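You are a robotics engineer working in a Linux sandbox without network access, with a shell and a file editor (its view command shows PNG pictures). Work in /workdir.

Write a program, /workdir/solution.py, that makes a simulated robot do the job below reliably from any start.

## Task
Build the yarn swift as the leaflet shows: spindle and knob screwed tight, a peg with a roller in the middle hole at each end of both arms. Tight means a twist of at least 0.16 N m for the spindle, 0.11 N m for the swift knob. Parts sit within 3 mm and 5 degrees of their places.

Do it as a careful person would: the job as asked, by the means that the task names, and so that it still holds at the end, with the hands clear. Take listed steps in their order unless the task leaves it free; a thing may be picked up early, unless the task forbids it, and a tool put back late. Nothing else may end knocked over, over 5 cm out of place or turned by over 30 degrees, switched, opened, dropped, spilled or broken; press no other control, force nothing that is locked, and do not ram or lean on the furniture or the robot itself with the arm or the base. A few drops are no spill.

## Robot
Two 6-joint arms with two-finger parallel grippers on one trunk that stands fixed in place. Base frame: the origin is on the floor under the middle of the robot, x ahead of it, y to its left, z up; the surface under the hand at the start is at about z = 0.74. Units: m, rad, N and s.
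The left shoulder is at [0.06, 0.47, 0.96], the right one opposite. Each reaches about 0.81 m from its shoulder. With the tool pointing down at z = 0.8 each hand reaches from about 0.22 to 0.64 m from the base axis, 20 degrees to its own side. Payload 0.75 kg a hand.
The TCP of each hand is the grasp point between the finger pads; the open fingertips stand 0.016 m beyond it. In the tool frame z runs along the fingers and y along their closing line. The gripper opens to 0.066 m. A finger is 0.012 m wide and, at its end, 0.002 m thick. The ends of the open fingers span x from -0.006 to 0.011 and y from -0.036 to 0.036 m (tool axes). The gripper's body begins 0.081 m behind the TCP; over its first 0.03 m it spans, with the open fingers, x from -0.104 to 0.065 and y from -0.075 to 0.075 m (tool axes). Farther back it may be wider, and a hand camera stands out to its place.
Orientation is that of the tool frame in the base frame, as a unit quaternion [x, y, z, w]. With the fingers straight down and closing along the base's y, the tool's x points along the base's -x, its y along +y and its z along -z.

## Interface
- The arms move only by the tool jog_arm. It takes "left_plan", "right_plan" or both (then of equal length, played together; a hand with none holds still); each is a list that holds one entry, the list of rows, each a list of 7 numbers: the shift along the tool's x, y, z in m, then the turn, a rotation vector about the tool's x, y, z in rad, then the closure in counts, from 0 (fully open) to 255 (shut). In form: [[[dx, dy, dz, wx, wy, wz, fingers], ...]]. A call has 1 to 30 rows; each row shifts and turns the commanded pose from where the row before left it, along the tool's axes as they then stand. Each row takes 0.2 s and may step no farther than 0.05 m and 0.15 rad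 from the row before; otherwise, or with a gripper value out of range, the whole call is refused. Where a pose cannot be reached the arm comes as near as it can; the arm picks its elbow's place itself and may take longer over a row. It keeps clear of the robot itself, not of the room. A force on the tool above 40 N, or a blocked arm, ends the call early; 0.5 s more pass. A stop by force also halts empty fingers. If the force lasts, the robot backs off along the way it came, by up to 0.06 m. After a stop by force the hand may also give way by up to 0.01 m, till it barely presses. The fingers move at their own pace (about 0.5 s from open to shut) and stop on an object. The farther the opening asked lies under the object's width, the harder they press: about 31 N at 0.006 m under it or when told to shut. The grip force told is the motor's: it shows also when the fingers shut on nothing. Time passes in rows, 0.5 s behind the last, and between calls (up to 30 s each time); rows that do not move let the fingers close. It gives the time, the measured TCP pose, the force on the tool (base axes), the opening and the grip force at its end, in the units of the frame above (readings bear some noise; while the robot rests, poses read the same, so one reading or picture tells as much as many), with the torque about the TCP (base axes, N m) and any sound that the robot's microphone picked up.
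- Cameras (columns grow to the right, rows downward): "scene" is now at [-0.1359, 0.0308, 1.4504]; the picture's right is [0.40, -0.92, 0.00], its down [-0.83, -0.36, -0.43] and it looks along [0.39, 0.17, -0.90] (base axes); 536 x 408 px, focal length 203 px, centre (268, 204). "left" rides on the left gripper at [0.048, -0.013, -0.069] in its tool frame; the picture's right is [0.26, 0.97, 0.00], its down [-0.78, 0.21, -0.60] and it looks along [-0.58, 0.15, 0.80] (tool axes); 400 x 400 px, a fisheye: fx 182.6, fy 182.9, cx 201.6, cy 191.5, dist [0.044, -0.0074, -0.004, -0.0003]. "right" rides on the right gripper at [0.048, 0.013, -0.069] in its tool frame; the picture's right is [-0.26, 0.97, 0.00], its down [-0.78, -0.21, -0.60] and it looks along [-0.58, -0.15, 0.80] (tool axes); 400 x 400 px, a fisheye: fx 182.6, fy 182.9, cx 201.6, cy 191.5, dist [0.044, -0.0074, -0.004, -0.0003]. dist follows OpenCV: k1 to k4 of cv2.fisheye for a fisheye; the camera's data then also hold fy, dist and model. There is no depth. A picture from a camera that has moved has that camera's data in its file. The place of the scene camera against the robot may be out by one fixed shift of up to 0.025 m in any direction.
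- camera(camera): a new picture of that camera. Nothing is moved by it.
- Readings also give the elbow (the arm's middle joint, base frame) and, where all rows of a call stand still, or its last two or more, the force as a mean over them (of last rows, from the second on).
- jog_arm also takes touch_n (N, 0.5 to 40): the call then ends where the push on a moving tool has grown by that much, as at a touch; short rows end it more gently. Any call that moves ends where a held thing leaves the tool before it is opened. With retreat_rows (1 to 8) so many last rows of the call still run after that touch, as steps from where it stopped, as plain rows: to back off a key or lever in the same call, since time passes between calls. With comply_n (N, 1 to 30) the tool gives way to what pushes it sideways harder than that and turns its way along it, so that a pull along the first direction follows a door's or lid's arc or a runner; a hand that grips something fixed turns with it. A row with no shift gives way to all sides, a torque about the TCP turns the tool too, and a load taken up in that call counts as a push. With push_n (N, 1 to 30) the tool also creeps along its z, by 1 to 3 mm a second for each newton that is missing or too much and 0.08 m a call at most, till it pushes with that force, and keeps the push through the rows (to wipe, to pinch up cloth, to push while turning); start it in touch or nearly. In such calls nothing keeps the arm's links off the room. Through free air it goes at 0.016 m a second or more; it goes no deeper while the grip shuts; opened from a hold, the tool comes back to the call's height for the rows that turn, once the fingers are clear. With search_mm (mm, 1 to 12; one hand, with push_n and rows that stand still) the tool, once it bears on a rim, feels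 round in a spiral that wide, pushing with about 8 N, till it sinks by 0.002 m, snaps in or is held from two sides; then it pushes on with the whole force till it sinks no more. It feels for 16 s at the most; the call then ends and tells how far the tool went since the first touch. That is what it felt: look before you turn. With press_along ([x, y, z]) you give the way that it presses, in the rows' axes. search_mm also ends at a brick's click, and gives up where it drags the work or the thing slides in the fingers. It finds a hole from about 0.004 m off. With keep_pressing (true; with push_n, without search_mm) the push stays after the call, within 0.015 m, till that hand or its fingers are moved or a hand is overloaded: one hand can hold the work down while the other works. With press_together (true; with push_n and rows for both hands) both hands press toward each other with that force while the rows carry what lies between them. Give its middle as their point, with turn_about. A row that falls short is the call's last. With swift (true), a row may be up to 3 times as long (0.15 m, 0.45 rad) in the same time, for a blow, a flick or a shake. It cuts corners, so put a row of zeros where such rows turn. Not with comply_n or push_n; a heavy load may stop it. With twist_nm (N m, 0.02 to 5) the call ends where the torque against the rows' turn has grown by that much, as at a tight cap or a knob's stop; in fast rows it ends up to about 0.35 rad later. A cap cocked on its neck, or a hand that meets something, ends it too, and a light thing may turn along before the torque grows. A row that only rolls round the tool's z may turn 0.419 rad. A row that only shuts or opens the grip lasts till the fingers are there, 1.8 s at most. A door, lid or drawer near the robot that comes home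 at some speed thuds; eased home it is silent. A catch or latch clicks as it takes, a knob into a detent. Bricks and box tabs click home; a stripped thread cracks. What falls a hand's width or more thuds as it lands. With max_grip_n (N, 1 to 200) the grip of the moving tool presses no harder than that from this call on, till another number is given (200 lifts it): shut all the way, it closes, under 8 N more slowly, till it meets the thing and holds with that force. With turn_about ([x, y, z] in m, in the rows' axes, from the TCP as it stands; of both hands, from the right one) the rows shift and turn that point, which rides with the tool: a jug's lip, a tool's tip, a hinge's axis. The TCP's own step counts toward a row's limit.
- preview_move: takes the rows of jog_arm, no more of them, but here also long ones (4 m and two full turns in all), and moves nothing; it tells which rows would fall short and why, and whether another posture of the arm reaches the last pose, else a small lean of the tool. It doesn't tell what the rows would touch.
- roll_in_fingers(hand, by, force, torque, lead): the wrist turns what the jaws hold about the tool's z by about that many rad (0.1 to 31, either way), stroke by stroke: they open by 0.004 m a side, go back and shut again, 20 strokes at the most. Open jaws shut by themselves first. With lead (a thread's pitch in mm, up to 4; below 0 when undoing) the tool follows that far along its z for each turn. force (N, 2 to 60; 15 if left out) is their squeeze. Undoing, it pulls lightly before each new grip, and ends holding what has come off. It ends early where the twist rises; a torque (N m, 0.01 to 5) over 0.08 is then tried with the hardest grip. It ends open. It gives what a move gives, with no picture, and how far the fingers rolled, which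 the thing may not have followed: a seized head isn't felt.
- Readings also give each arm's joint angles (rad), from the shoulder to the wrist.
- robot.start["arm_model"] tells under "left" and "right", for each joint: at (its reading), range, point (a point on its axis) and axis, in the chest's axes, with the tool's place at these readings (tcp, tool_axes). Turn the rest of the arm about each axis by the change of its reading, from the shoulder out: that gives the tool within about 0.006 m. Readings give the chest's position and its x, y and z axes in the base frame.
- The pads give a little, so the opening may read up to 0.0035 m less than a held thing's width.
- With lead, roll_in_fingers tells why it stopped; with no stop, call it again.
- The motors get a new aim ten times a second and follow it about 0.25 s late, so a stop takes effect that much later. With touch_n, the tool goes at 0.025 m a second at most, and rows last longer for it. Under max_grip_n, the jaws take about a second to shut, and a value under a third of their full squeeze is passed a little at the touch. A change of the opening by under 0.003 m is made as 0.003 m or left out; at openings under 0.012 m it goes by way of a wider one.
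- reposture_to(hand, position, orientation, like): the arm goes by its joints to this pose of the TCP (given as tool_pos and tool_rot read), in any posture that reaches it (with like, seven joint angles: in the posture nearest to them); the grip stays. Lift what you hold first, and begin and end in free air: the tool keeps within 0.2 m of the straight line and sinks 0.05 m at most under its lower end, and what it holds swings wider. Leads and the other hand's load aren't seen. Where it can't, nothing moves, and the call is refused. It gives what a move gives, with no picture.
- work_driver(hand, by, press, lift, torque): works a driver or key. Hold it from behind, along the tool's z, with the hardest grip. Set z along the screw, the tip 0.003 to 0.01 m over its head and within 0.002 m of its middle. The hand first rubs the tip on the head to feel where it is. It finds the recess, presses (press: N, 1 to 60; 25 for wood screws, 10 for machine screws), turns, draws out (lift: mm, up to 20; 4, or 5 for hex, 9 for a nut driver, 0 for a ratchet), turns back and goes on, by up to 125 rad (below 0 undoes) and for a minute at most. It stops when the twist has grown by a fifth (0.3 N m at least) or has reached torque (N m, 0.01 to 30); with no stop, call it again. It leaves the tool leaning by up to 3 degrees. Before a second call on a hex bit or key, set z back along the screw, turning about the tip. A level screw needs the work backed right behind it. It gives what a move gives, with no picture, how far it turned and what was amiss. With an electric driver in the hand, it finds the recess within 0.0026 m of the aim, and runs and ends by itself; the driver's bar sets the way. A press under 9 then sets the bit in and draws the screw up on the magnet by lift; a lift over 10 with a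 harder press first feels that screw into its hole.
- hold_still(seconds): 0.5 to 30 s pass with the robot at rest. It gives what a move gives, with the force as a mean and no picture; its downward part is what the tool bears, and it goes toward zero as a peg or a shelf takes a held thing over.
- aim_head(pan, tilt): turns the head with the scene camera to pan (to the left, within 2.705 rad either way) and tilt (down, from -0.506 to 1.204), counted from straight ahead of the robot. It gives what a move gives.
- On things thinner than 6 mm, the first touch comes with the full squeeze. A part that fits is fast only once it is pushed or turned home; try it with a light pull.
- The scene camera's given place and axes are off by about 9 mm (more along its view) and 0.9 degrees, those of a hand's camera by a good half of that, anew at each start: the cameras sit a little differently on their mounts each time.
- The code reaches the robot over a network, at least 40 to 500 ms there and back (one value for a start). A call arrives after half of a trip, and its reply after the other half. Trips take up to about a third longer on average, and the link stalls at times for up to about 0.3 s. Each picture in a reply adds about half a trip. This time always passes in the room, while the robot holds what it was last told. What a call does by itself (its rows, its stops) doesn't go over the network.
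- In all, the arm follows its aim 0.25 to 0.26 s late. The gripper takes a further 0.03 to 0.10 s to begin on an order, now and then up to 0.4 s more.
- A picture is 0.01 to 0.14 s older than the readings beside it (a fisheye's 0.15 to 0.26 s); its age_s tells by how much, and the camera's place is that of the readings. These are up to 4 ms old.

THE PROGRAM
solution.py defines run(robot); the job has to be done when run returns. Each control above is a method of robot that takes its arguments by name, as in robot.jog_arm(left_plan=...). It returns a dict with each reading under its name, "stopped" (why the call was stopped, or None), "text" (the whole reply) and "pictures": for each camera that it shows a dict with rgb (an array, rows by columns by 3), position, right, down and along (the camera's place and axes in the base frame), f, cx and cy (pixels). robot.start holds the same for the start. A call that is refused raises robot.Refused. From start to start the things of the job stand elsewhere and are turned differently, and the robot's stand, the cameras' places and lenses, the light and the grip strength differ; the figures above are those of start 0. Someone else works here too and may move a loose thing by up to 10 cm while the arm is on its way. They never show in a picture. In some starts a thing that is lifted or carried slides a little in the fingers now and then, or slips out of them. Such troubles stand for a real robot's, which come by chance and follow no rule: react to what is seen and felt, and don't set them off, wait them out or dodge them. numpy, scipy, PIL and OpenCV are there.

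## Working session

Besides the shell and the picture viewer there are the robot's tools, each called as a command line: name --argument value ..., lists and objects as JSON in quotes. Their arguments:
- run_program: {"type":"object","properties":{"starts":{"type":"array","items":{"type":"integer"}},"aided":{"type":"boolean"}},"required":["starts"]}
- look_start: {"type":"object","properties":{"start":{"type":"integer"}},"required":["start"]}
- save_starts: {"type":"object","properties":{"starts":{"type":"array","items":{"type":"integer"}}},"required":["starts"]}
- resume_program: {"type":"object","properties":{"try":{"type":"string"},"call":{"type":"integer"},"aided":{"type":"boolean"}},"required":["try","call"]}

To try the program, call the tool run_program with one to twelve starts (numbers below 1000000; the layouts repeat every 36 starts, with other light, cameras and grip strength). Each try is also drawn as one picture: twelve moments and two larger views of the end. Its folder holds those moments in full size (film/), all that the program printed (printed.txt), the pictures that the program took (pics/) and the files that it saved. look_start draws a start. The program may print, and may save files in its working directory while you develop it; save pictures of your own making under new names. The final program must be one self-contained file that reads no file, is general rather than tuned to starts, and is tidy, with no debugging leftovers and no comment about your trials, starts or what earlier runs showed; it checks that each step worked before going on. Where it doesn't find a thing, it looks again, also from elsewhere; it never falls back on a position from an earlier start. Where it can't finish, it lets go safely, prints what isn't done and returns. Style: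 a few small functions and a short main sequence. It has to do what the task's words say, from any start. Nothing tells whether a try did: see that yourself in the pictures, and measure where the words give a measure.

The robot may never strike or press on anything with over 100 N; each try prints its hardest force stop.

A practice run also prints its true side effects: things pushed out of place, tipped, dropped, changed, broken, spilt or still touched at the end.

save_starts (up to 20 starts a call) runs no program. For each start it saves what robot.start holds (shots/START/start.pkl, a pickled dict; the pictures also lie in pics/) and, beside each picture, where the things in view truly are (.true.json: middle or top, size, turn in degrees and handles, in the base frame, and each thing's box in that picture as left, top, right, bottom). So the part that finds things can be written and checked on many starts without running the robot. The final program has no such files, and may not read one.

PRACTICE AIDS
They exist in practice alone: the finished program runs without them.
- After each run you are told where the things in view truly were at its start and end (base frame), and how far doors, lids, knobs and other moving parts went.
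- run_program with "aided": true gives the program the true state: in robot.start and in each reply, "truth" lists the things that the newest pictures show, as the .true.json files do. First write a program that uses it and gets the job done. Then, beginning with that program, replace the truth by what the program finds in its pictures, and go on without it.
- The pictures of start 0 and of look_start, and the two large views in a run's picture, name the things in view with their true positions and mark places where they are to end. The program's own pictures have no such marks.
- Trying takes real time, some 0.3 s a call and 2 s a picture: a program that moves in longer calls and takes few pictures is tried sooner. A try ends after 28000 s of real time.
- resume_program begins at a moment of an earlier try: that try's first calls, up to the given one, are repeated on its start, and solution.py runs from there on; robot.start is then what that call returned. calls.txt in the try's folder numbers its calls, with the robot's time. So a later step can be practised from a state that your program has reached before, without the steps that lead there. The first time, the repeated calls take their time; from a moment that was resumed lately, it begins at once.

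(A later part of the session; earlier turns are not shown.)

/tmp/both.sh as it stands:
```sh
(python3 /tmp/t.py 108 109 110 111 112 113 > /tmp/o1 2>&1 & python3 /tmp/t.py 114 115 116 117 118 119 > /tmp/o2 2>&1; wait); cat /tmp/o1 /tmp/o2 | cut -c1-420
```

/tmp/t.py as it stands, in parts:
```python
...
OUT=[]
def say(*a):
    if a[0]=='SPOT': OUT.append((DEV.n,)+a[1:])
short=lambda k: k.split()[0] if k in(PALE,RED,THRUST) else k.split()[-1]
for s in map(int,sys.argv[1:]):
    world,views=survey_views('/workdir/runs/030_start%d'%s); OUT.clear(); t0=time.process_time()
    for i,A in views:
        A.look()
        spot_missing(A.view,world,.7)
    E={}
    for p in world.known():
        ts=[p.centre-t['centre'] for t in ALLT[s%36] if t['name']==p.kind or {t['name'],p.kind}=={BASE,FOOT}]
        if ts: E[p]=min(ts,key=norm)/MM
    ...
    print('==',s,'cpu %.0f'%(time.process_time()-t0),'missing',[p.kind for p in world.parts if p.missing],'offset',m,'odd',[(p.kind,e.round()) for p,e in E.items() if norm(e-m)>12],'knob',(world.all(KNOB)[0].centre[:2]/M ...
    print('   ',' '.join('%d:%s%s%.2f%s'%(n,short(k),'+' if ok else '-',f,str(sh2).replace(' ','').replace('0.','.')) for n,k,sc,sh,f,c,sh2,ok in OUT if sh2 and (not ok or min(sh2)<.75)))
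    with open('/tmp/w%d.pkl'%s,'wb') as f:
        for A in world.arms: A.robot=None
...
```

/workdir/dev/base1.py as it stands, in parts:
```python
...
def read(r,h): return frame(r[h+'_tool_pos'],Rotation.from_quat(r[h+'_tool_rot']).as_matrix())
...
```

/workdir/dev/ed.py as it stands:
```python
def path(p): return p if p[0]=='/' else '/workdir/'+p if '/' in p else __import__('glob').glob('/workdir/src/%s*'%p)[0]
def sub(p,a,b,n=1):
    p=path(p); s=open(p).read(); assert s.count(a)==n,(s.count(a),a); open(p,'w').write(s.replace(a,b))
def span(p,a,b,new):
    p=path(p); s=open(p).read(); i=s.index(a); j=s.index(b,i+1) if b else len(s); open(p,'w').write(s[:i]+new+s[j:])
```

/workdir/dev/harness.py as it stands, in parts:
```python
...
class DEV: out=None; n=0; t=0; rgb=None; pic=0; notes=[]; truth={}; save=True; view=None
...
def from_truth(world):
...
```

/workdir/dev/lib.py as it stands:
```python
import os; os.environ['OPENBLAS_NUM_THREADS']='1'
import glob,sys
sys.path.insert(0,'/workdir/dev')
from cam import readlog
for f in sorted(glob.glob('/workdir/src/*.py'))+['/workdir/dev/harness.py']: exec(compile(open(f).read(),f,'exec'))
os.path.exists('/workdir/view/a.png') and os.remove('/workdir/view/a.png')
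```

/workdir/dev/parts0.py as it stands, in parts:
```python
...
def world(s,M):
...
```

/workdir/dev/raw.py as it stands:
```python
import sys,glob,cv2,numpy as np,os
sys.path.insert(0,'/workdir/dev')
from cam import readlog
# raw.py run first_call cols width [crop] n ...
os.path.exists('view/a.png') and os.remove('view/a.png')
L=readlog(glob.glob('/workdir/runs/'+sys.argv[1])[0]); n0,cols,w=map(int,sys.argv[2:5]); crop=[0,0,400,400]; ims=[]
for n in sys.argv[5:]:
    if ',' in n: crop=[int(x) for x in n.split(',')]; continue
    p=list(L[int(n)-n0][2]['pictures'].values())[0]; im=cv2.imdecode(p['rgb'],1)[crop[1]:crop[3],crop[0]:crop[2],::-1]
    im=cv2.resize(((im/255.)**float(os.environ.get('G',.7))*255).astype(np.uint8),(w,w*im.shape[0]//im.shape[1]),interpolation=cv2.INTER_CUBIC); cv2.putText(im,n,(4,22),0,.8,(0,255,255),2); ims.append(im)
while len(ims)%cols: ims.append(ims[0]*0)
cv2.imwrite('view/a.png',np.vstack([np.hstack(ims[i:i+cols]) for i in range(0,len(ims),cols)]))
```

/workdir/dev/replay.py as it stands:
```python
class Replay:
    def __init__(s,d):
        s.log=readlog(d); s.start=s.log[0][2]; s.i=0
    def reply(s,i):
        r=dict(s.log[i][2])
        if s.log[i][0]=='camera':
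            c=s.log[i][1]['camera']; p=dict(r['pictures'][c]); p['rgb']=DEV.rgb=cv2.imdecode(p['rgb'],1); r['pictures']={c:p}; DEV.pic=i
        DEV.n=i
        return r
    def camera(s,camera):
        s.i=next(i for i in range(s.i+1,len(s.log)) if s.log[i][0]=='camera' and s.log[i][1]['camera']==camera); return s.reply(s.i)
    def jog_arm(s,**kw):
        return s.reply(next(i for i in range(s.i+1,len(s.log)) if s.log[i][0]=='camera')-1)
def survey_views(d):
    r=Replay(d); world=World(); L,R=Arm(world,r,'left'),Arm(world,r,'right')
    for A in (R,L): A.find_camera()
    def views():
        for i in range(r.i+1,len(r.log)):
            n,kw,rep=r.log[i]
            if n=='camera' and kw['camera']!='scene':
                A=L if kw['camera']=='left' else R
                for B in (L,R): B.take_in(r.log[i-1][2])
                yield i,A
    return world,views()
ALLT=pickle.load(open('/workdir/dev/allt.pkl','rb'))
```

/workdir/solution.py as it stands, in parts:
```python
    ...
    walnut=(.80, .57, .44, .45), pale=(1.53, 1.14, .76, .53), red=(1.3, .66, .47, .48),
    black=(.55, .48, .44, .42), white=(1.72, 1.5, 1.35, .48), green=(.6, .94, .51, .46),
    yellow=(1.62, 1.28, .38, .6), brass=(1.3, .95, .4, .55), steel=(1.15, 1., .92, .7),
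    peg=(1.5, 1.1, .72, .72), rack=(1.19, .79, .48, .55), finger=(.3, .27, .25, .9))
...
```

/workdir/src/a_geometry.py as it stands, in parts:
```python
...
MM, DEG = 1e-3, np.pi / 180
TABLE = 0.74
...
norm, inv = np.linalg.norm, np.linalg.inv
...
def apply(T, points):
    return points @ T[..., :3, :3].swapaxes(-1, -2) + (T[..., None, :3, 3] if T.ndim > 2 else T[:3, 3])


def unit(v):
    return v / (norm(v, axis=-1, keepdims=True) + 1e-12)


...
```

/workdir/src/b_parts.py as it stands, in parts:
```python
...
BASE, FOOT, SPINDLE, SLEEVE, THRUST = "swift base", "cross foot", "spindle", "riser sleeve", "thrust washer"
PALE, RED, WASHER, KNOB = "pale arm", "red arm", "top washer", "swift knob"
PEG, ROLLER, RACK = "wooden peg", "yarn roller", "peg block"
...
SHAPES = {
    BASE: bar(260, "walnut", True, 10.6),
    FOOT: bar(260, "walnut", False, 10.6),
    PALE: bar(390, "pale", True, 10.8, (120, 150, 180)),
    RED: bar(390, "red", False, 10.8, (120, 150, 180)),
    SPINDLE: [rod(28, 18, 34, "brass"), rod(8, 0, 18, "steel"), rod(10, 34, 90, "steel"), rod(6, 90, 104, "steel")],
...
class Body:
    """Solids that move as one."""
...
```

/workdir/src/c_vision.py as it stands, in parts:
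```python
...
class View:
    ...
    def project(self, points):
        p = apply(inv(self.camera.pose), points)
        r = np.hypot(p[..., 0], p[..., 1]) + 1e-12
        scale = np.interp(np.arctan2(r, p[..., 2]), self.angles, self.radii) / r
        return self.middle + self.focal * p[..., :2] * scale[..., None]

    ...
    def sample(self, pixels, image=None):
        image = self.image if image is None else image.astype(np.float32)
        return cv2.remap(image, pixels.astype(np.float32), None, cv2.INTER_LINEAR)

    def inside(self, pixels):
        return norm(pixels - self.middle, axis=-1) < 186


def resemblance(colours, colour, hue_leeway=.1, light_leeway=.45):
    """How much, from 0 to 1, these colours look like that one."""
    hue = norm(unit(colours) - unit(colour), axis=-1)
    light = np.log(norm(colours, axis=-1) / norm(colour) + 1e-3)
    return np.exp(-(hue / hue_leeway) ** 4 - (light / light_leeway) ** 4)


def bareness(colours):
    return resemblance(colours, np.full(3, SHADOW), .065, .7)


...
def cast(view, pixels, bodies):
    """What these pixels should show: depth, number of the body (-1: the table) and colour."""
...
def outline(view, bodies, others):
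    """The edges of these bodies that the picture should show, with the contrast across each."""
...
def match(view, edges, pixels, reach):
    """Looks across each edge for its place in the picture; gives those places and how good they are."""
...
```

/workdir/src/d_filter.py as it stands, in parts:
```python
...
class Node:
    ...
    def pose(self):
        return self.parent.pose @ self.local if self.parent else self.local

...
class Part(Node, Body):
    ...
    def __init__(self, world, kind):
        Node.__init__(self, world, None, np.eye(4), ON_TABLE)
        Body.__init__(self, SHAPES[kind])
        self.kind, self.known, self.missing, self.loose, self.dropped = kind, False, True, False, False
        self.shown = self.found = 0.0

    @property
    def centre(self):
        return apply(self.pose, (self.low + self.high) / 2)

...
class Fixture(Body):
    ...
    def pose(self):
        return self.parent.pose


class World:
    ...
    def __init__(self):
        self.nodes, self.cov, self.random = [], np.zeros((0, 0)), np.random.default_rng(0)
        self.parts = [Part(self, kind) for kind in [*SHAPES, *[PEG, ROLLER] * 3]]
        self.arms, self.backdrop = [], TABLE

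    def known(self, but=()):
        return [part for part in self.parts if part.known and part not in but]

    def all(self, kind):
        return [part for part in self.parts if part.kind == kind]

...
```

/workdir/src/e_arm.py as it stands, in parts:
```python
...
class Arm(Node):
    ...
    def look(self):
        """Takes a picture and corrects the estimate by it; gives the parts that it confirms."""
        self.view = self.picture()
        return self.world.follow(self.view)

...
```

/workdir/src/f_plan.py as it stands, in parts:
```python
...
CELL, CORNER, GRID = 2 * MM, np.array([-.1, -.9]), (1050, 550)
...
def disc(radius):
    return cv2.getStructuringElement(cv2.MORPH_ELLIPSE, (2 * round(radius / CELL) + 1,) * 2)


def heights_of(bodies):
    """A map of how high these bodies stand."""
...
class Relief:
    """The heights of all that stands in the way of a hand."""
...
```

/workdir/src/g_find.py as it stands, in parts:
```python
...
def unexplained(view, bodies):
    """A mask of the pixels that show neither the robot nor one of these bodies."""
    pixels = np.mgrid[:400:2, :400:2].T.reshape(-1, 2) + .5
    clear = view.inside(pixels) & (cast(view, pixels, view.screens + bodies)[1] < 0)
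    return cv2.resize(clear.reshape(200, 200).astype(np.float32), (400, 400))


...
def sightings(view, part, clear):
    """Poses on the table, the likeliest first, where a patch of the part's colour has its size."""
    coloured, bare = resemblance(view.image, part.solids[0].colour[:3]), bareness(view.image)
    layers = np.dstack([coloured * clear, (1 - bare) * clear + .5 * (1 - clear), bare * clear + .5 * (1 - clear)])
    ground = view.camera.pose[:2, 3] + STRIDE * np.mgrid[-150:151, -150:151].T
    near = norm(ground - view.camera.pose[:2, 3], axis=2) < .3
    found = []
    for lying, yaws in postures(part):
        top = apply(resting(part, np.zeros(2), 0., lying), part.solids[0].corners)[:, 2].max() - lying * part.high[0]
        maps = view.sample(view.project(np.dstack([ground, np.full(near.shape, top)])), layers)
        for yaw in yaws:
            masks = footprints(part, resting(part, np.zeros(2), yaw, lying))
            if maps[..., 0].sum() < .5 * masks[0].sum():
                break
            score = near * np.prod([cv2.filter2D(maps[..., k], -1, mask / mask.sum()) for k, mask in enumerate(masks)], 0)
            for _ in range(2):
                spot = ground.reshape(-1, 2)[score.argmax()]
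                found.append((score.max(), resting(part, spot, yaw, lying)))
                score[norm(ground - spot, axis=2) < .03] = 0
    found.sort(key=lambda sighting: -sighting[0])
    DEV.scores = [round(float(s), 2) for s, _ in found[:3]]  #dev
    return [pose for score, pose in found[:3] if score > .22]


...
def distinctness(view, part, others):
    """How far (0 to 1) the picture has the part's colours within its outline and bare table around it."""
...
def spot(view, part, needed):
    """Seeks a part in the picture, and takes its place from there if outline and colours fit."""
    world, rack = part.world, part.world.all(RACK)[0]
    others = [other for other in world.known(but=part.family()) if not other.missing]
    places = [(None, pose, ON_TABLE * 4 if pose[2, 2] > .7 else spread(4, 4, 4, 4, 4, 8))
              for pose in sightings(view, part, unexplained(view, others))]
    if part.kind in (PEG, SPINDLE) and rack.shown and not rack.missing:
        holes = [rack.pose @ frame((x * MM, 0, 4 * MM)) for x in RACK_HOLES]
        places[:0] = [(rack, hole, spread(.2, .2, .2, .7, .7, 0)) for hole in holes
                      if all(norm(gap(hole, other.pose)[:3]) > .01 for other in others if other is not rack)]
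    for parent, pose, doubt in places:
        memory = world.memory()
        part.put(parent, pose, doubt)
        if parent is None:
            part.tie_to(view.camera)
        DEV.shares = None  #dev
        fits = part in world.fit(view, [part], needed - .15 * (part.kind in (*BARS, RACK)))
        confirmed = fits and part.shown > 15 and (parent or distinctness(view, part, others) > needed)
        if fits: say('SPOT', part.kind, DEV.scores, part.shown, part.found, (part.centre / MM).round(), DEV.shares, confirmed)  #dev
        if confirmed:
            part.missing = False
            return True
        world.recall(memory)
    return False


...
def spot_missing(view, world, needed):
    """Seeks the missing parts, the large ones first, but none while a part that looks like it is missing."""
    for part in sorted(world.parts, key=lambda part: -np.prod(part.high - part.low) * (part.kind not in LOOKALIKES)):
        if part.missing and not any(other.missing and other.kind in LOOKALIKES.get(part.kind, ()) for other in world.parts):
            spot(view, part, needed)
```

View /workdir/view/a.png

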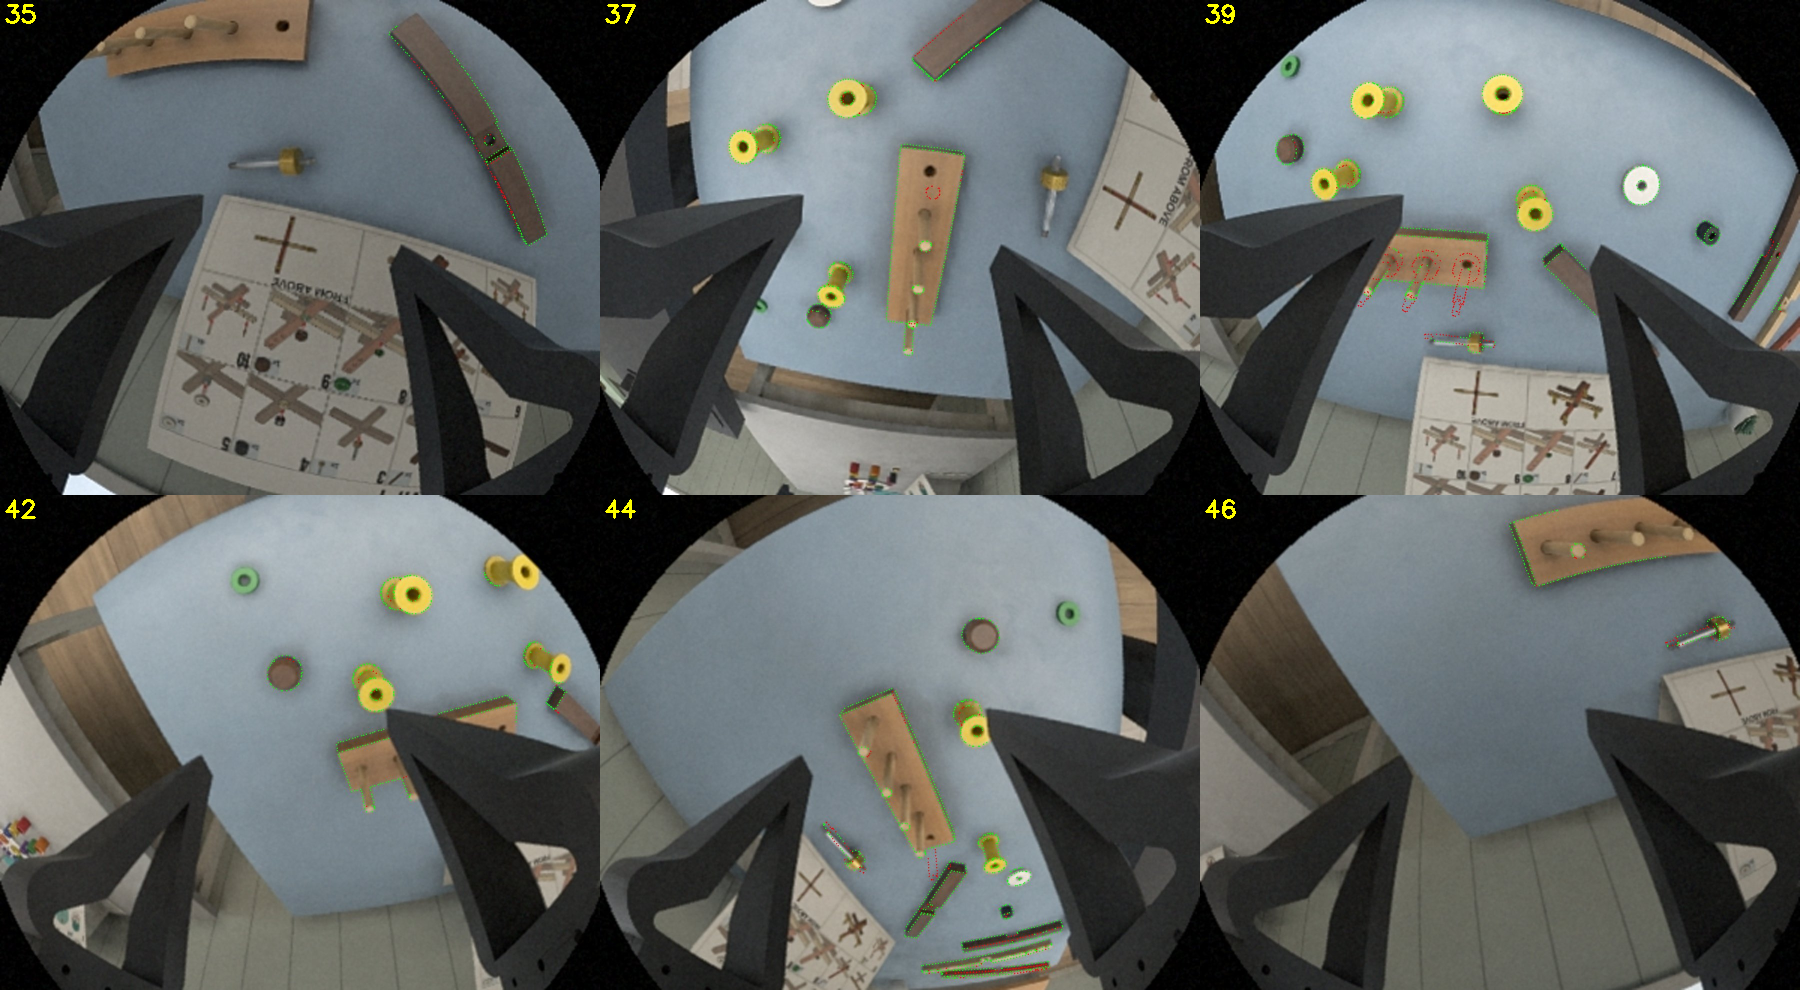

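```bash
cd /workdir; python3 - <<'E'
exec(open('/workdir/dev/ed.py').read())
sub('g_','''fits and part.shown > 15 and (parent or distinctness(view, part, others) > needed)''','''fits and (parent or part.shown > 15 and distinctness(view, part, others) > needed)''')
open('/workdir/src/g_find.py','a').write('''def tell_feet_apart(view, world):
    """Weighs which of the two dark bars has its notch up, and swaps their names if need be."""
    pair = world.all(BASE) + world.all(FOOT)
    for part, other in (pair, pair[::-1]):
        for sign, solids in ((1, part.solids), (-1, other.solids)) * (part.found > .5 and not part.missing):
            edges = outline(view, [Body(solids, part.pose)], world.known(but=[part]))
            edges = edges[abs(edges["local"][:, 0]) < .02]
            if len(edges):
                part.votes += sign * edges["weight"] @ (match(view, edges, edges["pixel"], 1)[1] - .5)
    say('VOTES', [round(float(part.votes)) for part in pair])  #dev
    if pair[0].votes + pair[1].votes < 0 and not any(part.parent for part in pair):
        for part, kind in zip(pair, (FOOT, BASE)):
            part.kind, part.solids, part.votes = kind, SHAPES[kind], -part.votes


def map_table(view, world):
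    """Notes where the table is bare; what stands on it and is no part counts as high."""
    ground = np.dstack([CORNER + CELL * np.mgrid[:GRID[1], :GRID[0]].T, np.full(GRID, TABLE)])
    near = norm(ground - view.camera.pose[:3, 3], axis=2) < .6
    world.bare += near * view.sample(view.project(ground), bareness(view.image) * unexplained(view, []))
    bare = cv2.morphologyEx((world.bare > .9).astype(np.uint8), cv2.MORPH_OPEN, disc(8 * MM))
    bare |= cv2.dilate((heights_of(world.known()) > TABLE + MM).astype(np.uint8), disc(8 * MM))
    bare = cv2.morphologyEx(bare, cv2.MORPH_CLOSE, disc(.02))
    rim = max(cv2.findContours(bare, cv2.RETR_EXTERNAL, cv2.CHAIN_APPROX_SIMPLE)[0], key=cv2.contourArea)
    table = cv2.fillConvexPoly(np.zeros_like(bare), cv2.convexHull(rim), 1)
    standing = cv2.morphologyEx(table & ~bare, cv2.MORPH_OPEN, disc(.02))
    world.backdrop = np.where(standing, TABLE + .3, np.where(table & bare, TABLE, TABLE + 2 * MM)).astype(np.float32)


''')
sub('d_','self.shown = self.found = 0.0\n\n    @','self.shown = self.found = self.votes = 0.0\n\n    @')
sub('d_','self.arms, self.backdrop = [], TABLE','self.arms, self.bare, self.backdrop = [], 0, TABLE')
sub('/tmp/t.py','spot_missing(A.view,world,.7)','spot_missing(A.view,world,.7); tell_feet_apart(A.view,world); i<53 and map_table(A.view,world)')
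sub('/tmp/t.py',"def say(*a):\n","def say(*a):\n    if a[0]=='VOTES': V.append(sum(a[1]))\n")
sub('/tmp/t.py',"OUT.clear();","OUT.clear(); V=[];")
sub('/tmp/t.py'," or {t['name'],p.kind}=={BASE,FOOT}]","]")
span('/tmp/t.py',"    print('   ',","    with open","""    print('   ',V[:16:3])
    h=Relief(world).widened[0]; im=cv2.applyColorMap((np.sqrt((h-TABLE).clip(0,.3)/.3)*255).astype(np.uint8),cv2.COLORMAP_JET); im=np.ascontiguousarray(im.transpose(1,0,2)[::-1,::-1][:450,50:900]); cv2.putText(im,str(s),(4,30),0,1,(255,255,255),2); cv2.imwrite('/tmp/m%d.png'%s,im)
""")
E
bash /tmp/both.sh; python3 -c "
import cv2,numpy as np
ims=[cv2.resize(cv2.imread('/tmp/m%d.png'%s),None,fx=.6,fy=.6,interpolation=cv2.INTER_AREA) for s in range(108,120)]
cv2.imwrite('view/a.png',np.vstack([np.hstack(ims[i:i+3]) for i in range(0,12,3)]))"
```

```text
Traceback (most recent call last):
  File "/tmp/t.py", line 12, in <module>
    spot_missing(A.view,world,.7); tell_feet_apart(A.view,world); i<53 and map_table(A.view,world)
                                   ~~~~~~~~~~~~~~~^^^^^^^^^^^^^^
  File "/workdir/src/g_find.py", line 114, in tell_feet_apart
    for sign, solids in ((1, part.solids), (-1, other.solids)) * (part.found > .5 and not part.missing):
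                        ~~~~~~~~~~~~~~~~~~~~~~~~~~~~~~~~~~~~~~~^~~~~~~~~~~~~~~~~~~~~~~~~~~~~~~~~~~~~~~~
TypeError: can't multiply sequence by non-int of type 'numpy.bool'
Traceback (most recent call last):
  File "/tmp/t.py", line 12, in <module>
    spot_missing(A.view,world,.7); tell_feet_apart(A.view,world); i<53 and map_table(A.view,world)
                                   ~~~~~~~~~~~~~~~^^^^^^^^^^^^^^
  File "/workdir/src/g_find.py", line 114, in tell_feet_apart
    for sign, solids in ((1, part.solids), (-1, other.solids)) * (part.found > .5 and not part.missing):
                        ~~~~~~~~~~~~~~~~~~~~~~~~~~~~~~~~~~~~~~~^~~~~~~~~~~~~~~~~~~~~~~~~~~~~~~~~~~~~~~~
TypeError: can't multiply sequence by non-int of type 'numpy.bool'[ WARN:0@0.006] global loadsave.cpp:275 findDecoder imread_('/tmp/m108.png'): can't open/read file: check file path/integrity
Traceback (most recent call last):
  File "<string>", line 3, in <module>
    ims=[cv2.resize(cv2.imread('/tmp/m%d.png'%s),None,fx=.6,fy=.6,interpolation=cv2.INTER_AREA) for s in range(108,120)]
         ~~~~~~~~~~^^^^^^^^^^^^^^^^^^^^^^^^^^^^^^^^^^^^^^^^^^^^^^^^^^^^^^^^^^^^^^^^^^^^^^^^^^^^
cv2.error: OpenCV(4.12.0) /io/opencv/modules/imgproc/src/resize.cpp:4208: error: (-215:Assertion failed) !ssize.empty() in function 'resize'
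```

View /workdir/view/a.png

```text
The path /workdir/view/a.png does not exist. Please provide a valid path.
```

```bash
cd /workdir; python3 - <<'E'
exec(open('/workdir/dev/ed.py').read())
sub('g_',''' * (part.found > .5 and not part.missing):''',''':''')
sub('g_','''            if len(edges):
                part.votes''','''            if len(edges) and part.found > .5 and not part.missing:
                part.votes''')
E
cat > /tmp/mm.py <<'E'
import cv2,numpy as np
ims=[cv2.resize(cv2.imread('/tmp/m%d.png'%s),None,fx=.6,fy=.6,interpolation=cv2.INTER_AREA) for s in range(108,120)]
cv2.imwrite('view/a.png',np.vstack([np.hstack(ims[i:i+3]) for i in range(0,12,3)]))
E
bash /tmp/both.sh; python3 /tmp/mm.py
```

```text
== 108 cpu 19 missing ['swift knob'] offset [ 7.7 -2.5  0. ] odd [] knob [0. 0.]
    [0, -17, 39, 71, 88, 95]
== 109 cpu 26 missing [] offset [-1.2 -1.6  0. ] odd [] knob [ 344. -285.]
    [0, 0, -21, 70, 141, 153]
== 110 cpu 24 missing [] offset [-0.1 -1.8  0. ] odd [] knob [ 237. -259.]
    [0, 0, 40, 80, 97, 102]
== 111 cpu 22 missing [] offset [-0.3 -2.6  0. ] odd [] knob [260. -62.]
    [0, 0, 75, 110, 132, 138]
== 112 cpu 21 missing ['top washer'] offset [-2.5 -3.3  0. ] odd [] knob [ 380. -136.]
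    [0, 17, 45, 71, 84, 92]
== 113 cpu 21 missing [] offset [-0.7 -0.2  0. ] odd [] knob [ 427. -186.]
    [0, 21, 92, 131, 156, 166]
== 114 cpu 23 missing ['spindle', 'yarn roller', 'yarn roller'] offset [ 0.4 -4.4  0. ] odd [] knob [ 250. -220.]
    [0, 0, 74, 119, 172, 187]
== 115 cpu 24 missing [] offset [-0.2  8.7  0. ] odd [] knob [ 332. -306.]
    [0, 0, 70, 152, 177, 195]
== 116 cpu 19 missing [] offset [0.9 3.6 0. ] odd [] knob [214. -37.]
    [0, 20, 61, 99, 119, 126]
== 117 cpu 25 missing [] offset [-1.9  0.   0. ] odd [] knob [ 306. -322.]
    [0, 0, -19, 104, 153, 157]
== 118 cpu 25 missing [] offset [1.1 0.5 0. ] odd [] knob [ 347. -371.]
    [0, 0, 59, 112, 174, 186]
== 119 cpu 25 missing [] offset [ 3.4 -1.9  0. ] odd [] knob [ 221. -285.]
    [0, 0, 63, 149, 174, 182]
```

View /workdir/view/a.png

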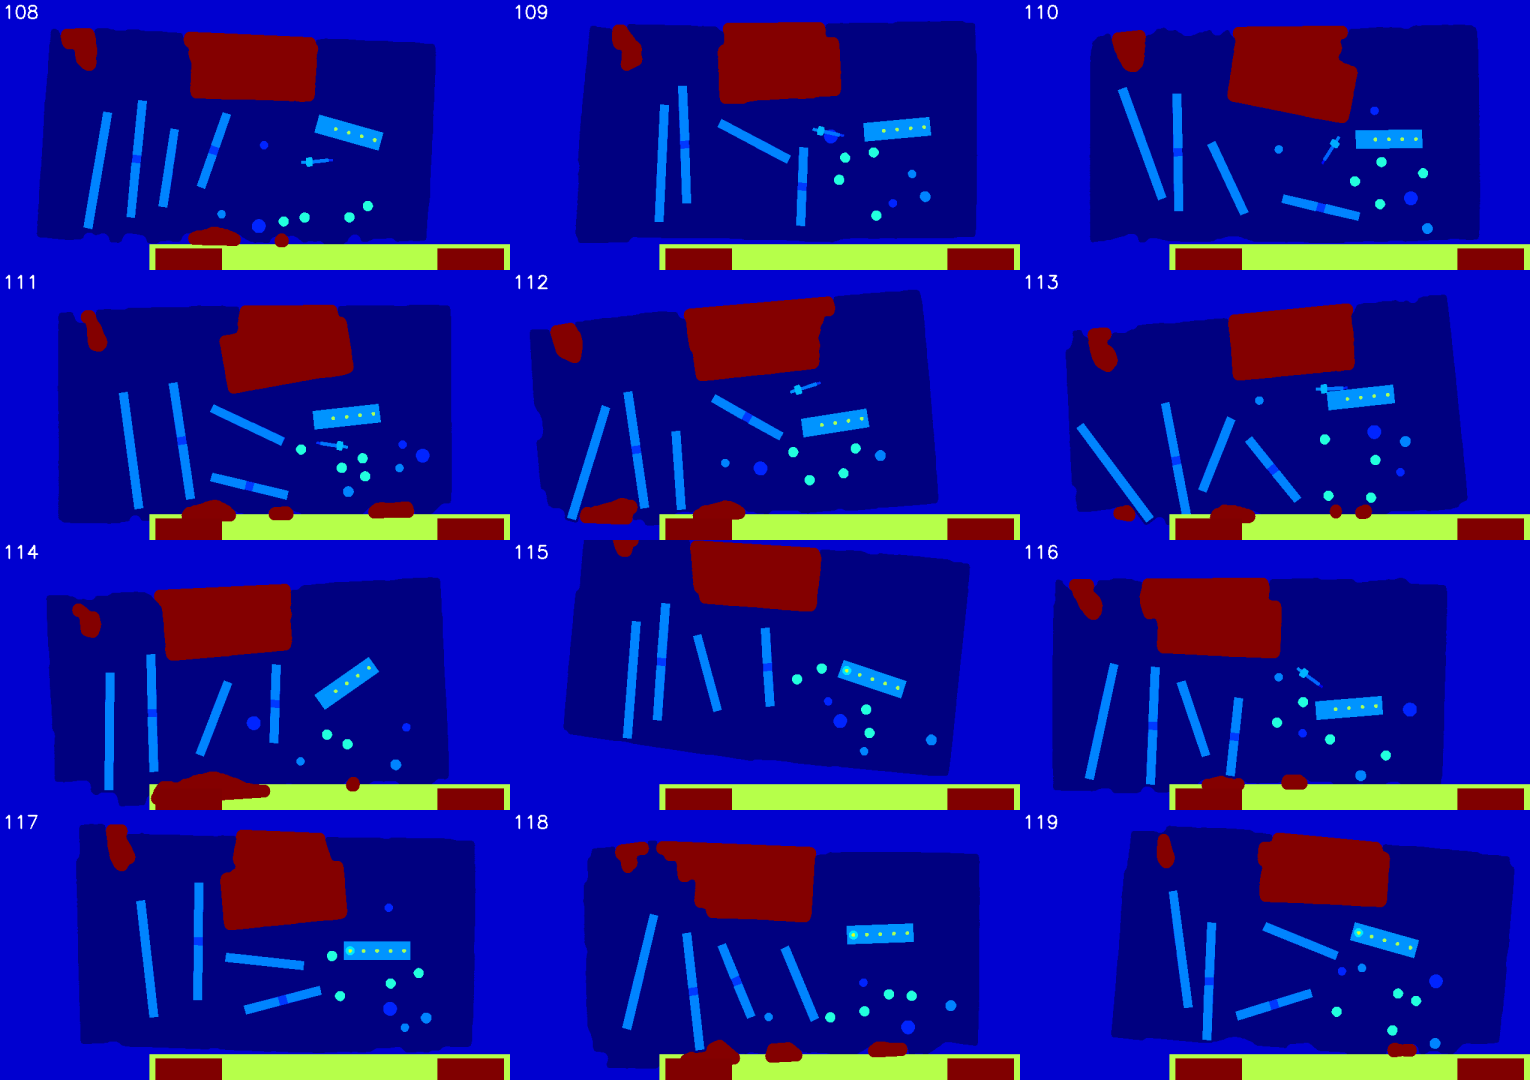

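```bash
cd /workdir; cat > /tmp/u.py <<'E'
exec(open('/workdir/dev/lib.py').read()); exec(open('/workdir/dev/replay.py').read())
DEV.save=False; os.chdir('/tmp'); np.set_printoptions(precision=2)
def say(*a): pass
import collections; C=collections.defaultdict(list)
for s in range(108,120):
    world,views=survey_views('/workdir/runs/030_start%d'%s); start_number=lambda:s; from_truth(world); D=collections.defaultdict(list)
    for i,A in views:
        seen=A.look(); v=A.view
        for p in seen:
            if p.kind in(WASHER,ROLLER) and norm((p.centre-v.camera.pose[:3,3])[:2])<.3:
                px=v.project(apply(p.pose,np.array([[x*p.high[0],y*p.high[0],p.high[2]] for x,y in((.7,0),(-.7,0),(0,.7),(0,-.7))])))
                if (v.inside(px)&(cast(v,px,v.screens)[1]<0)).all():
                    c=np.median(v.sample(px[None])[0],0); D[p.kind,A.name].append(c); C[p.kind].append(c)
                    if s==114 and p.centre[0]<.28: print(i,p.centre,c,resemblance(c,p.solids[0].colour[:3]))
    print(s,*['%s %s %s'%(k[0][-6:],k[1][0],np.median(c,0)) for k,c in sorted(D.items())])
for k,c in C.items(): m=np.median(c,0); print(k,m,np.percentile(norm(unit(np.array(c))-unit(m),axis=1),[50,90,99]))
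E
python3 /tmp/u.py; G=1 python3 dev/raw.py 030_start114 0 3 500 0,0,400,300 37 39 42
```

```text
108 washer l [0.69 0.89 0.59] roller l [1.78 1.46 0.52] roller r [1.9  1.48 0.52]
109 washer r [0.67 1.01 0.57] roller l [1.76 1.34 0.38] roller r [1.74 1.35 0.4 ]
110 washer l [0.67 0.9  0.57] washer r [0.54 0.72 0.44] roller l [1.77 1.45 0.51] roller r [1.66 1.3  0.44]
111 washer r [0.67 1.   0.58] roller l [1.88 1.45 0.45] roller r [1.81 1.43 0.47]
112 washer r [0.85 1.15 0.69] roller l [1.92 1.45 0.45] roller r [1.83 1.39 0.43]
113 washer r [0.68 1.01 0.56] roller l [2.02 1.54 0.44] roller r [2.08 1.57 0.47]
37 [0.23 0.   0.76] [1.74 1.51 0.66] 0.24952984826494673
42 [ 0.24 -0.09  0.77] [1.6  1.43 0.73] 0.0021014905858708862
44 [ 0.24 -0.09  0.77] [1.61 1.4  0.59] 0.3807175828700986
114 washer r [0.61 0.96 0.53] roller l [1.72 1.46 0.57] roller r [1.6  1.39 0.58]
115 washer l [0.71 1.04 0.6 ] washer r [0.67 1.02 0.57] roller l [1.75 1.33 0.41] roller r [1.8  1.36 0.41]
116 washer l [0.68 1.02 0.57] washer r [0.63 0.98 0.54] roller l [1.84 1.4  0.45] roller r [1.89 1.45 0.51]
117 washer r [0.56 0.88 0.5 ] roller l [1.68 1.36 0.42] roller r [1.73 1.36 0.38]
118 washer l [0.6  0.94 0.53] washer r [0.66 0.96 0.56] roller l [1.78 1.4  0.47] roller r [1.71 1.37 0.47]
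119 washer l [0.62 1.   0.53] washer r [0.7  1.04 0.59] roller l [1.81 1.42 0.48] roller r [1.89 1.42 0.41]
top washer [0.65 0.98 0.55] [0.02 0.06 0.09]
yarn roller [1.8  1.4  0.45] [0.03 0.06 0.1 ]
```

View /workdir/view/a.png

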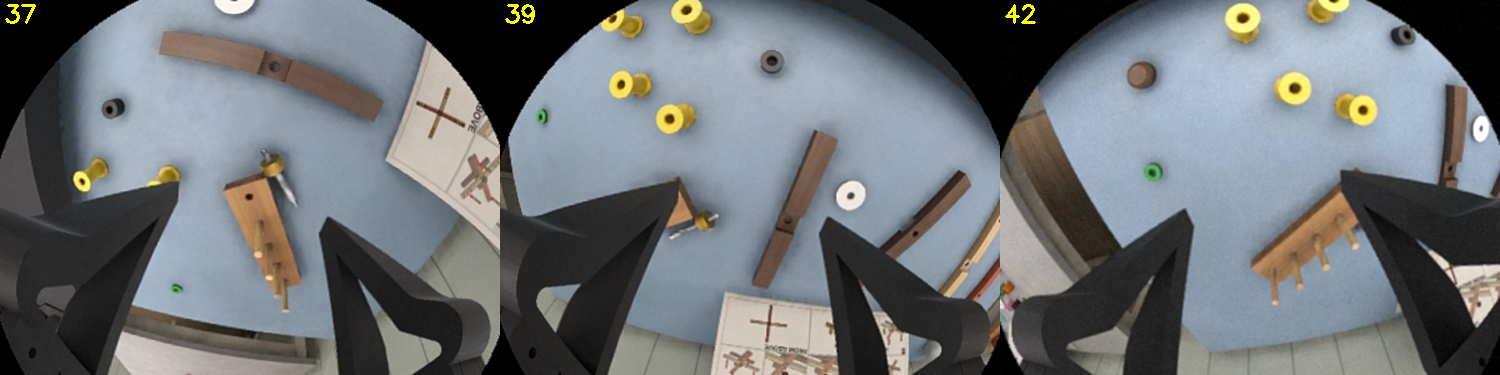

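```bash
cd /workdir; python3 - <<'E'
exec(open('/workdir/dev/ed.py').read())
sub('b_','green=(.6, .94, .51, .46)','green=(.65, .97, .55, .46)')
sub('b_','yellow=(1.62, 1.28, .38, .6)','yellow=(1.72, 1.37, .44, .57)')
sub('g_','''    coloured, bare = resemblance(view.image, part.solids[0].colour[:3]), bareness(view.image)
''','''    colour, bare = part.solids[0].colour[:3], bareness(view.image)
    coloured = resemblance(view.image, colour, .07 + .25 * norm(unit(colour) - unit(np.ones(3))), .48)
''')
sub('c_','hue_leeway=.1, light_leeway=.45','hue_leeway, light_leeway')
sub('g_','''cv2.MORPH_OPEN, disc(.02))
''','''cv2.MORPH_OPEN, disc(.02)) * (ground[..., 0] > .4)
''')
E
for r in 024 026 029; do echo "#### $r"; awk '/^def turn_arms/{f=1} /^def at\(/{g=1;next} g' runs/${r}_start7/solution.py | awk '/^def turn_arms/{s=1;next} /^def /{s=0} !s' | cut -c1-330; done
```

```text
#### 024
def run(robot):
    robot=Logged(robot); world,L,R=resume(robot,'023_start7/c/0540.pkl'); P={p.kind:p for p in world.parts}; B=P[BASE]; K=P[KNOB]
    def tool(q5,dz=0):
        p=apply(K.pose,.001*Z); return raised(frame(p)@turned(Z,heading(p-shoulder(1))+np.asarray(q5))@DOWN@frame(-TIP),dz)
    def show(r):
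        a=[L.take_in(robot.hold_still(seconds=s))['left_ft_torque'][2] for s in(.5,.5,.5,2,2,2)]; r=robot.hold_still(seconds=.5)
        say('T',a,'F',L.force,'tip',apply(L.pose,TIP)*1000,'q5',L.joints[5]/DEG,'open',L.opening*1000,r['left_finger_force']); truth([KNOB,BASE])
    robot.camera(camera='scene')
    L.grip(.048,max_grip_n=200);K.put(B,B.pose@at(94.5),spread(.3,.3,.1,.3,.3,.1)); B.loosen(3*ON_TABLE);P[PALE].loosen(spread(0,0,0,0,0,3)); L.look(); L.approach(tool(2.6),.5); L.grip(0); show(0)
    try: r=L.run(L.joints_for(tool(np.linspace(2.6,-2.6,39))),twist_nm=.1)
    except Trouble as e:
        say('STOP',e,apply(L.pose,TIP)*1000,L.joints[5]/DEG); show(0); show(0); checkpoint(world)
    for i in range(8):
        L.send([L.aim@frame(TIP)@turned(Z,.06)@frame(-TIP)]); show(0)
    L.grip(.05); show(0); L.line(raised(L.pose,.06)); L.regain_aim(); B.loosen(spread(3,3,0,0,0,10));P[PALE].loosen(spread(0,0,0,0,0,5)); L.look(); checkpoint(world)
#### 026
def run(robot):
    robot=Logged(robot); world,L,R=resume(robot,'025_start7/c/0641.pkl'); P={p.kind:p for p in world.parts}; B=P[BASE]; K=P[KNOB]; A=P[PALE]
    robot.camera(camera='scene'); truth(BARS)
    for p,x in zip(world.all(PEG),RACK_HOLES): p.put(P[RACK],P[RACK].pose@at(4,0,x),spread(.2,.2,.2,.7,.7,0))
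    P[RACK].loosen(2*ON_TABLE)
    for i,peg in enumerate(world.all(PEG)[:2]):
        if i: turn_arms(L,A,np.pi/2)
        seat=min((Seat(P[k],at(4,0,x),16) for k in(PALE,RED) for x in(150,-150)),key=lambda s:norm(s.pose[:3,3]-shoulder(-1)))
        carry(peg,seat,6); robot.camera(camera='scene'); truth([PEG,PALE])
    for peg,roller in zip(world.all(PEG)[:2],world.all(ROLLER)[2:]):
        carry(roller,Seat(peg,at(16),69),2); robot.camera(camera='scene'); truth([ROLLER,PALE])
#### 029
def run(robot):
    robot=Logged(robot); world,L,R=resume(robot,'026_start7/c/0714.pkl'); P={p.kind:p for p in world.parts}; B=P[BASE]; K=P[KNOB]; A=P[PALE]
    R.line(raised(R.pose,.02))
    for peg in world.all(PEG)[:2]: peg.put(peg.parent,peg.parent.pose@at(14,0,np.sign(peg.local[0,3])*150),spread(.3,.3,1,4,4,0))
    for peg in world.all(PEG)[1::-1]:
        hole=peg.pose[:3,3]; out=heading(hole-B.pose[:3,3]); H=frame([*hole[:2],TABLE+.163])@turned(Z,out)
        def palm(d,flip): return H@frame([np.clip(d,0,.02)*.8,0,-d])@turned(Y,8*DEG)@turned(Z,flip)@DOWN@frame([0,0,.081])
        flip=min((0,np.pi),key=lambda f:abs(L.joints_for(palm(0,f))[5])); say(flip,L.joints_for(palm(-.1,flip)),L.joints_for(palm(.03,flip)),(inv(H)@palm(0,flip))[:3,2])
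        def show(): say('palm',apply(inv(H)@L.pose,-.081*Z)*1000,L.force,[(t['name'][:3],t['centre'],t['tilt']) for t in DEV.truth if t['name'] in(BASE,PALE) or t['name']==PEG and norm(t['centre'][:2]-hole[:2])<.05])
        go(L,palm(-.125,flip)); L.grip(.05); L.look(); L.approach(palm(-.115,flip),1); L.look(); show(); checkpoint(world)
        for d in (-50,-20,-10,-5,0,5,10,15,20,25,30):
            L.line(palm(d*MM,flip),.006); show()
            if L.force[2]>20: break
        for f in (4,8,12,16,20,24,28):
            if L.force[2]>24: break
            L.send([forward(1,L.joints_for(palm(d*MM,flip))+L.sag+L.lead-forward(1,L.joints)[1][2]*f/STIFFNESS)[0]]*2); show()
        L.picture()
        L.line(palm(d*MM-.015,flip),.003); show(); L.line(palm(-.04,flip),.004); show(); L.line(palm(-.125,flip),.01); L.look(); show(); checkpoint(world)
```

```bash
cd /workdir; W=200 dev/lg 29 7 | tail -42
```

```text
[722 1464] palm [ 0.9  3.3 52.2] [ 0.3 -0.1  1.4] [('swi', [0.38, 0.241, 0.75], 0), ('pal', [0.38, 0.242, 0.814], 0), ('woo', [0.303, 0.12, 0.861], 9)]
[723 1466] palm [ 0.8  4.1 23.1] [0.8 0.3 2.2] [('swi', [0.38, 0.241, 0.75], 0), ('pal', [0.38, 0.242, 0.814], 0), ('woo', [0.303, 0.12, 0.861], 9)]
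[724 1467] palm [ 0.5  3.9 13.6] [ 0.8 -1.   1.1] [('swi', [0.38, 0.241, 0.75], 0), ('pal', [0.38, 0.242, 0.814], 0), ('woo', [0.303, 0.12, 0.861], 9)]
[725 1468] palm [1.  4.1 8.7] [ 1.1 -0.4  0.7] [('swi', [0.38, 0.241, 0.75], 0), ('pal', [0.38, 0.242, 0.814], 0), ('woo', [0.303, 0.12, 0.861], 9)]
[726 1470] palm [1.1 3.6 3.5] [ 0.8 -1.4  2.9] [('swi', [0.38, 0.241, 0.75], 0), ('pal', [0.38, 0.241, 0.815], 2), ('woo', [0.302, 0.118, 0.856], 7)]
[727 1471] palm [ 2.9  2.9 -2.6] [-0.1  2.1  3.1] [('swi', [0.38, 0.241, 0.75], 1), ('pal', [0.379, 0.239, 0.815], 5), ('woo', [0.301, 0.116, 0.85], 6)]
[728 1472] palm [ 5.7  2.4 -5.8] [-0.7  2.6  5.8] [('swi', [0.38, 0.241, 0.75], 2), ('pal', [0.379, 0.239, 0.815], 6), ('woo', [0.3, 0.115, 0.847], 5)]
[729 1474] palm [11.9  5.3 -8.1] [-2.3  3.6  7.8] [('swi', [0.38, 0.241, 0.75], 2), ('pal', [0.379, 0.239, 0.815], 7), ('woo', [0.3, 0.112, 0.844], 1)]
[730 1475] palm [ 18.8   4.4 -11.6] [-1.   1.3 10. ] [('swi', [0.38, 0.241, 0.751], 2), ('pal', [0.378, 0.238, 0.816], 8), ('woo', [0.298, 0.109, 0.84], 4)]
[731 1477] palm [ 19.8   5.5 -14.2] [-1.5  0.  11. ] [('swi', [0.38, 0.241, 0.751], 2), ('pal', [0.378, 0.238, 0.816], 9), ('woo', [0.299, 0.108, 0.838], 5)]
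[732 1478] palm [ 19.6   6.8 -17.7] [-1.1 -0.8 12.2] [('swi', [0.38, 0.241, 0.751], 2), ('pal', [0.378, 0.238, 0.816], 9), ('woo', [0.301, 0.107, 0.834], 5)]
[733 1480] palm [ 20.    6.5 -19.7] [-1.7 -2.4 14.9] [('swi', [0.38, 0.241, 0.751], 2), ('pal', [0.378, 0.238, 0.816], 9), ('woo', [0.3, 0.107, 0.832], 6)]
[734 1481] palm [ 20.7   5.6 -21.2] [-2.  -4.  17.7] [('swi', [0.38, 0.241, 0.751], 3), ('pal', [0.378, 0.238, 0.816], 10), ('woo', [0.3, 0.107, 0.831], 6)]
[735 1482] palm [ 21.3   4.8 -22.2] [-2.1 -3.6 20.8] [('swi', [0.38, 0.241, 0.751], 3), ('pal', [0.378, 0.238, 0.816], 10), ('woo', [0.299, 0.107, 0.83], 7)]
[736 1484] palm [ 22.    3.3 -24.2] [-2.9 -2.9 23.5] [('swi', [0.38, 0.241, 0.751], 3), ('pal', [0.378, 0.238, 0.816], 10), ('woo', [0.298, 0.107, 0.828], 8)]
[737 1485] palm [ 22.6   2.7 -25.4] [-1.8 -3.6 25.4] [('swi', [0.38, 0.241, 0.751], 3), ('pal', [0.378, 0.238, 0.816], 11), ('woo', [0.297, 0.108, 0.827], 8)]
[739 1488] palm [ 14.1   4.2 -11.2] [ 2.3 -4.5 -1.3] [('swi', [0.38, 0.241, 0.75], 1), ('pal', [0.379, 0.24, 0.815], 4), ('woo', [0.301, 0.111, 0.841], 3)]
[740 1491] palm [ 0.2  0.2 39.4] [-0.1 -0.4 -2.6] [('swi', [0.38, 0.241, 0.75], 0), ('pal', [0.38, 0.242, 0.814], 1), ('woo', [0.302, 0.114, 0.848], 2)]
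[742 1494] palm [  0.7   2.1 126. ] [ 0.3  0.8 -1.8] [('swi', [0.38, 0.241, 0.75], 0), ('pal', [0.38, 0.242, 0.814], 1), ('woo', [0.302, 0.114, 0.848], 2)]
[742 1494] CHECKPOINT 
[742 1494] 0 [0.6 0.8 0.8 0.1 1.6 0. ] [0.6 1.  0.9 0.1 1.4 0. ] [-0.1 -0.  -1. ]
[746 1504] approach [ 1.   3.   1.1 -0.2 -0.4  0. ]
[747 1504] palm [ -1.5   3.2 116.4] [ 5.1 -3.5 -0.7] [('swi', [0.38, 0.241, 0.75], 0), ('pal', [0.38, 0.242, 0.814], 1), ('woo', [0.506, 0.166, 0.86], 6)]
[747 1504] CHECKPOINT 
[748 1508] palm [ 0.6  0.9 53.2] [1.1 0.1 1.4] [('swi', [0.38, 0.241, 0.75], 0), ('pal', [0.38, 0.242, 0.814], 1), ('woo', [0.506, 0.166, 0.86], 6)]
[749 1511] palm [ 1.1  0.8 24. ] [ 0.8 -1.1  1.6] [('swi', [0.38, 0.241, 0.75], 0), ('pal', [0.38, 0.242, 0.814], 1), ('woo', [0.506, 0.166, 0.86], 6)]
[750 1512] palm [ 1.1  0.7 12.3] [0.7 0.5 2. ] [('swi', [0.38, 0.241, 0.75], 0), ('pal', [0.38, 0.242, 0.814], 1), ('woo', [0.506, 0.166, 0.86], 6)]
[751 1514] palm [0.6 0.3 8.2] [ 1.5 -0.9  1. ] [('swi', [0.38, 0.241, 0.75], 0), ('pal', [0.38, 0.242, 0.814], 1), ('woo', [0.506, 0.166, 0.86], 6)]
[752 1515] palm [0.3 0.7 1.9] [-1.9  2.2  0.7] [('swi', [0.38, 0.241, 0.75], 0), ('pal', [0.38, 0.242, 0.814], 1), ('woo', [0.507, 0.166, 0.855], 4)]
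[753 1516] palm [ 3.5  0.9 -0.3] [-6.2  3.4  1.2] [('swi', [0.38, 0.241, 0.75], 0), ('pal', [0.38, 0.242, 0.814], 1), ('woo', [0.508, 0.166, 0.853], 3)]
[754 1517] palm [ 9.6  0.3 -2.2] [-5.7  3.9  4.6] [('swi', [0.38, 0.241, 0.75], 0), ('pal', [0.38, 0.242, 0.814], 2), ('woo', [0.51, 0.164, 0.851], 2)]
[755 1519] palm [14.5  0.2 -3.4] [-4.2  3.   7.1] [('swi', [0.38, 0.241, 0.75], 0), ('pal', [0.38, 0.242, 0.815], 3), ('woo', [0.512, 0.163, 0.849], 5)]
[756 1520] palm [19.3 -0.5 -4.2] [-3.3  1.8  9.8] [('swi', [0.38, 0.241, 0.75], 0), ('pal', [0.38, 0.241, 0.815], 3), ('woo', [0.514, 0.161, 0.849], 9)]
[757 1522] palm [19.9 -0.2 -7.3] [ 0.8 -0.4 12.7] [('swi', [0.38, 0.241, 0.75], 0), ('pal', [0.38, 0.241, 0.815], 3), ('woo', [0.514, 0.161, 0.846], 9)]
[758 1524] palm [20.8 -0.4 -8. ] [-1.   0.6 15.8] [('swi', [0.38, 0.241, 0.75], 0), ('pal', [0.38, 0.241, 0.815], 3), ('woo', [0.514, 0.161, 0.845], 10)]
[759 1525] palm [21.1 -0.6 -8.3] [ 2.4 -2.3 22. ] [('swi', [0.38, 0.241, 0.75], 0), ('pal', [0.381, 0.241, 0.815], 4), ('woo', [0.514, 0.161, 0.845], 10)]
[760 1526] palm [20.8 -0.4 -8.4] [-2.2  1.3 23.4] [('swi', [0.38, 0.241, 0.75], 0), ('pal', [0.381, 0.241, 0.815], 4), ('woo', [0.514, 0.161, 0.845], 10)]
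[761 1528] palm [20.3 -0.5 -9.1] [ 0.6 -0.3 28.2] [('swi', [0.38, 0.241, 0.75], 0), ('pal', [0.381, 0.241, 0.815], 4), ('woo', [0.514, 0.162, 0.844], 10)]
[763 1530] palm [12.5 -0.3 -8.6] [ 3.4 -2.4  3.1] [('swi', [0.38, 0.241, 0.75], 0), ('pal', [0.38, 0.241, 0.815], 3), ('woo', [0.511, 0.163, 0.844], 4)]
[764 1534] palm [-1.   1.7 39.3] [ 3.3 -1.9 -1.9] [('swi', [0.38, 0.241, 0.75], 0), ('pal', [0.38, 0.242, 0.814], 0), ('woo', [0.508, 0.164, 0.855], 2)]
[766 1537] palm [ -0.2   0.4 128.7] [-0.7  0.8 -1.7] [('swi', [0.38, 0.241, 0.75], 0), ('pal', [0.38, 0.242, 0.814], 0), ('woo', [0.508, 0.164, 0.855], 2)]
[766 1537] CHECKPOINT 
```

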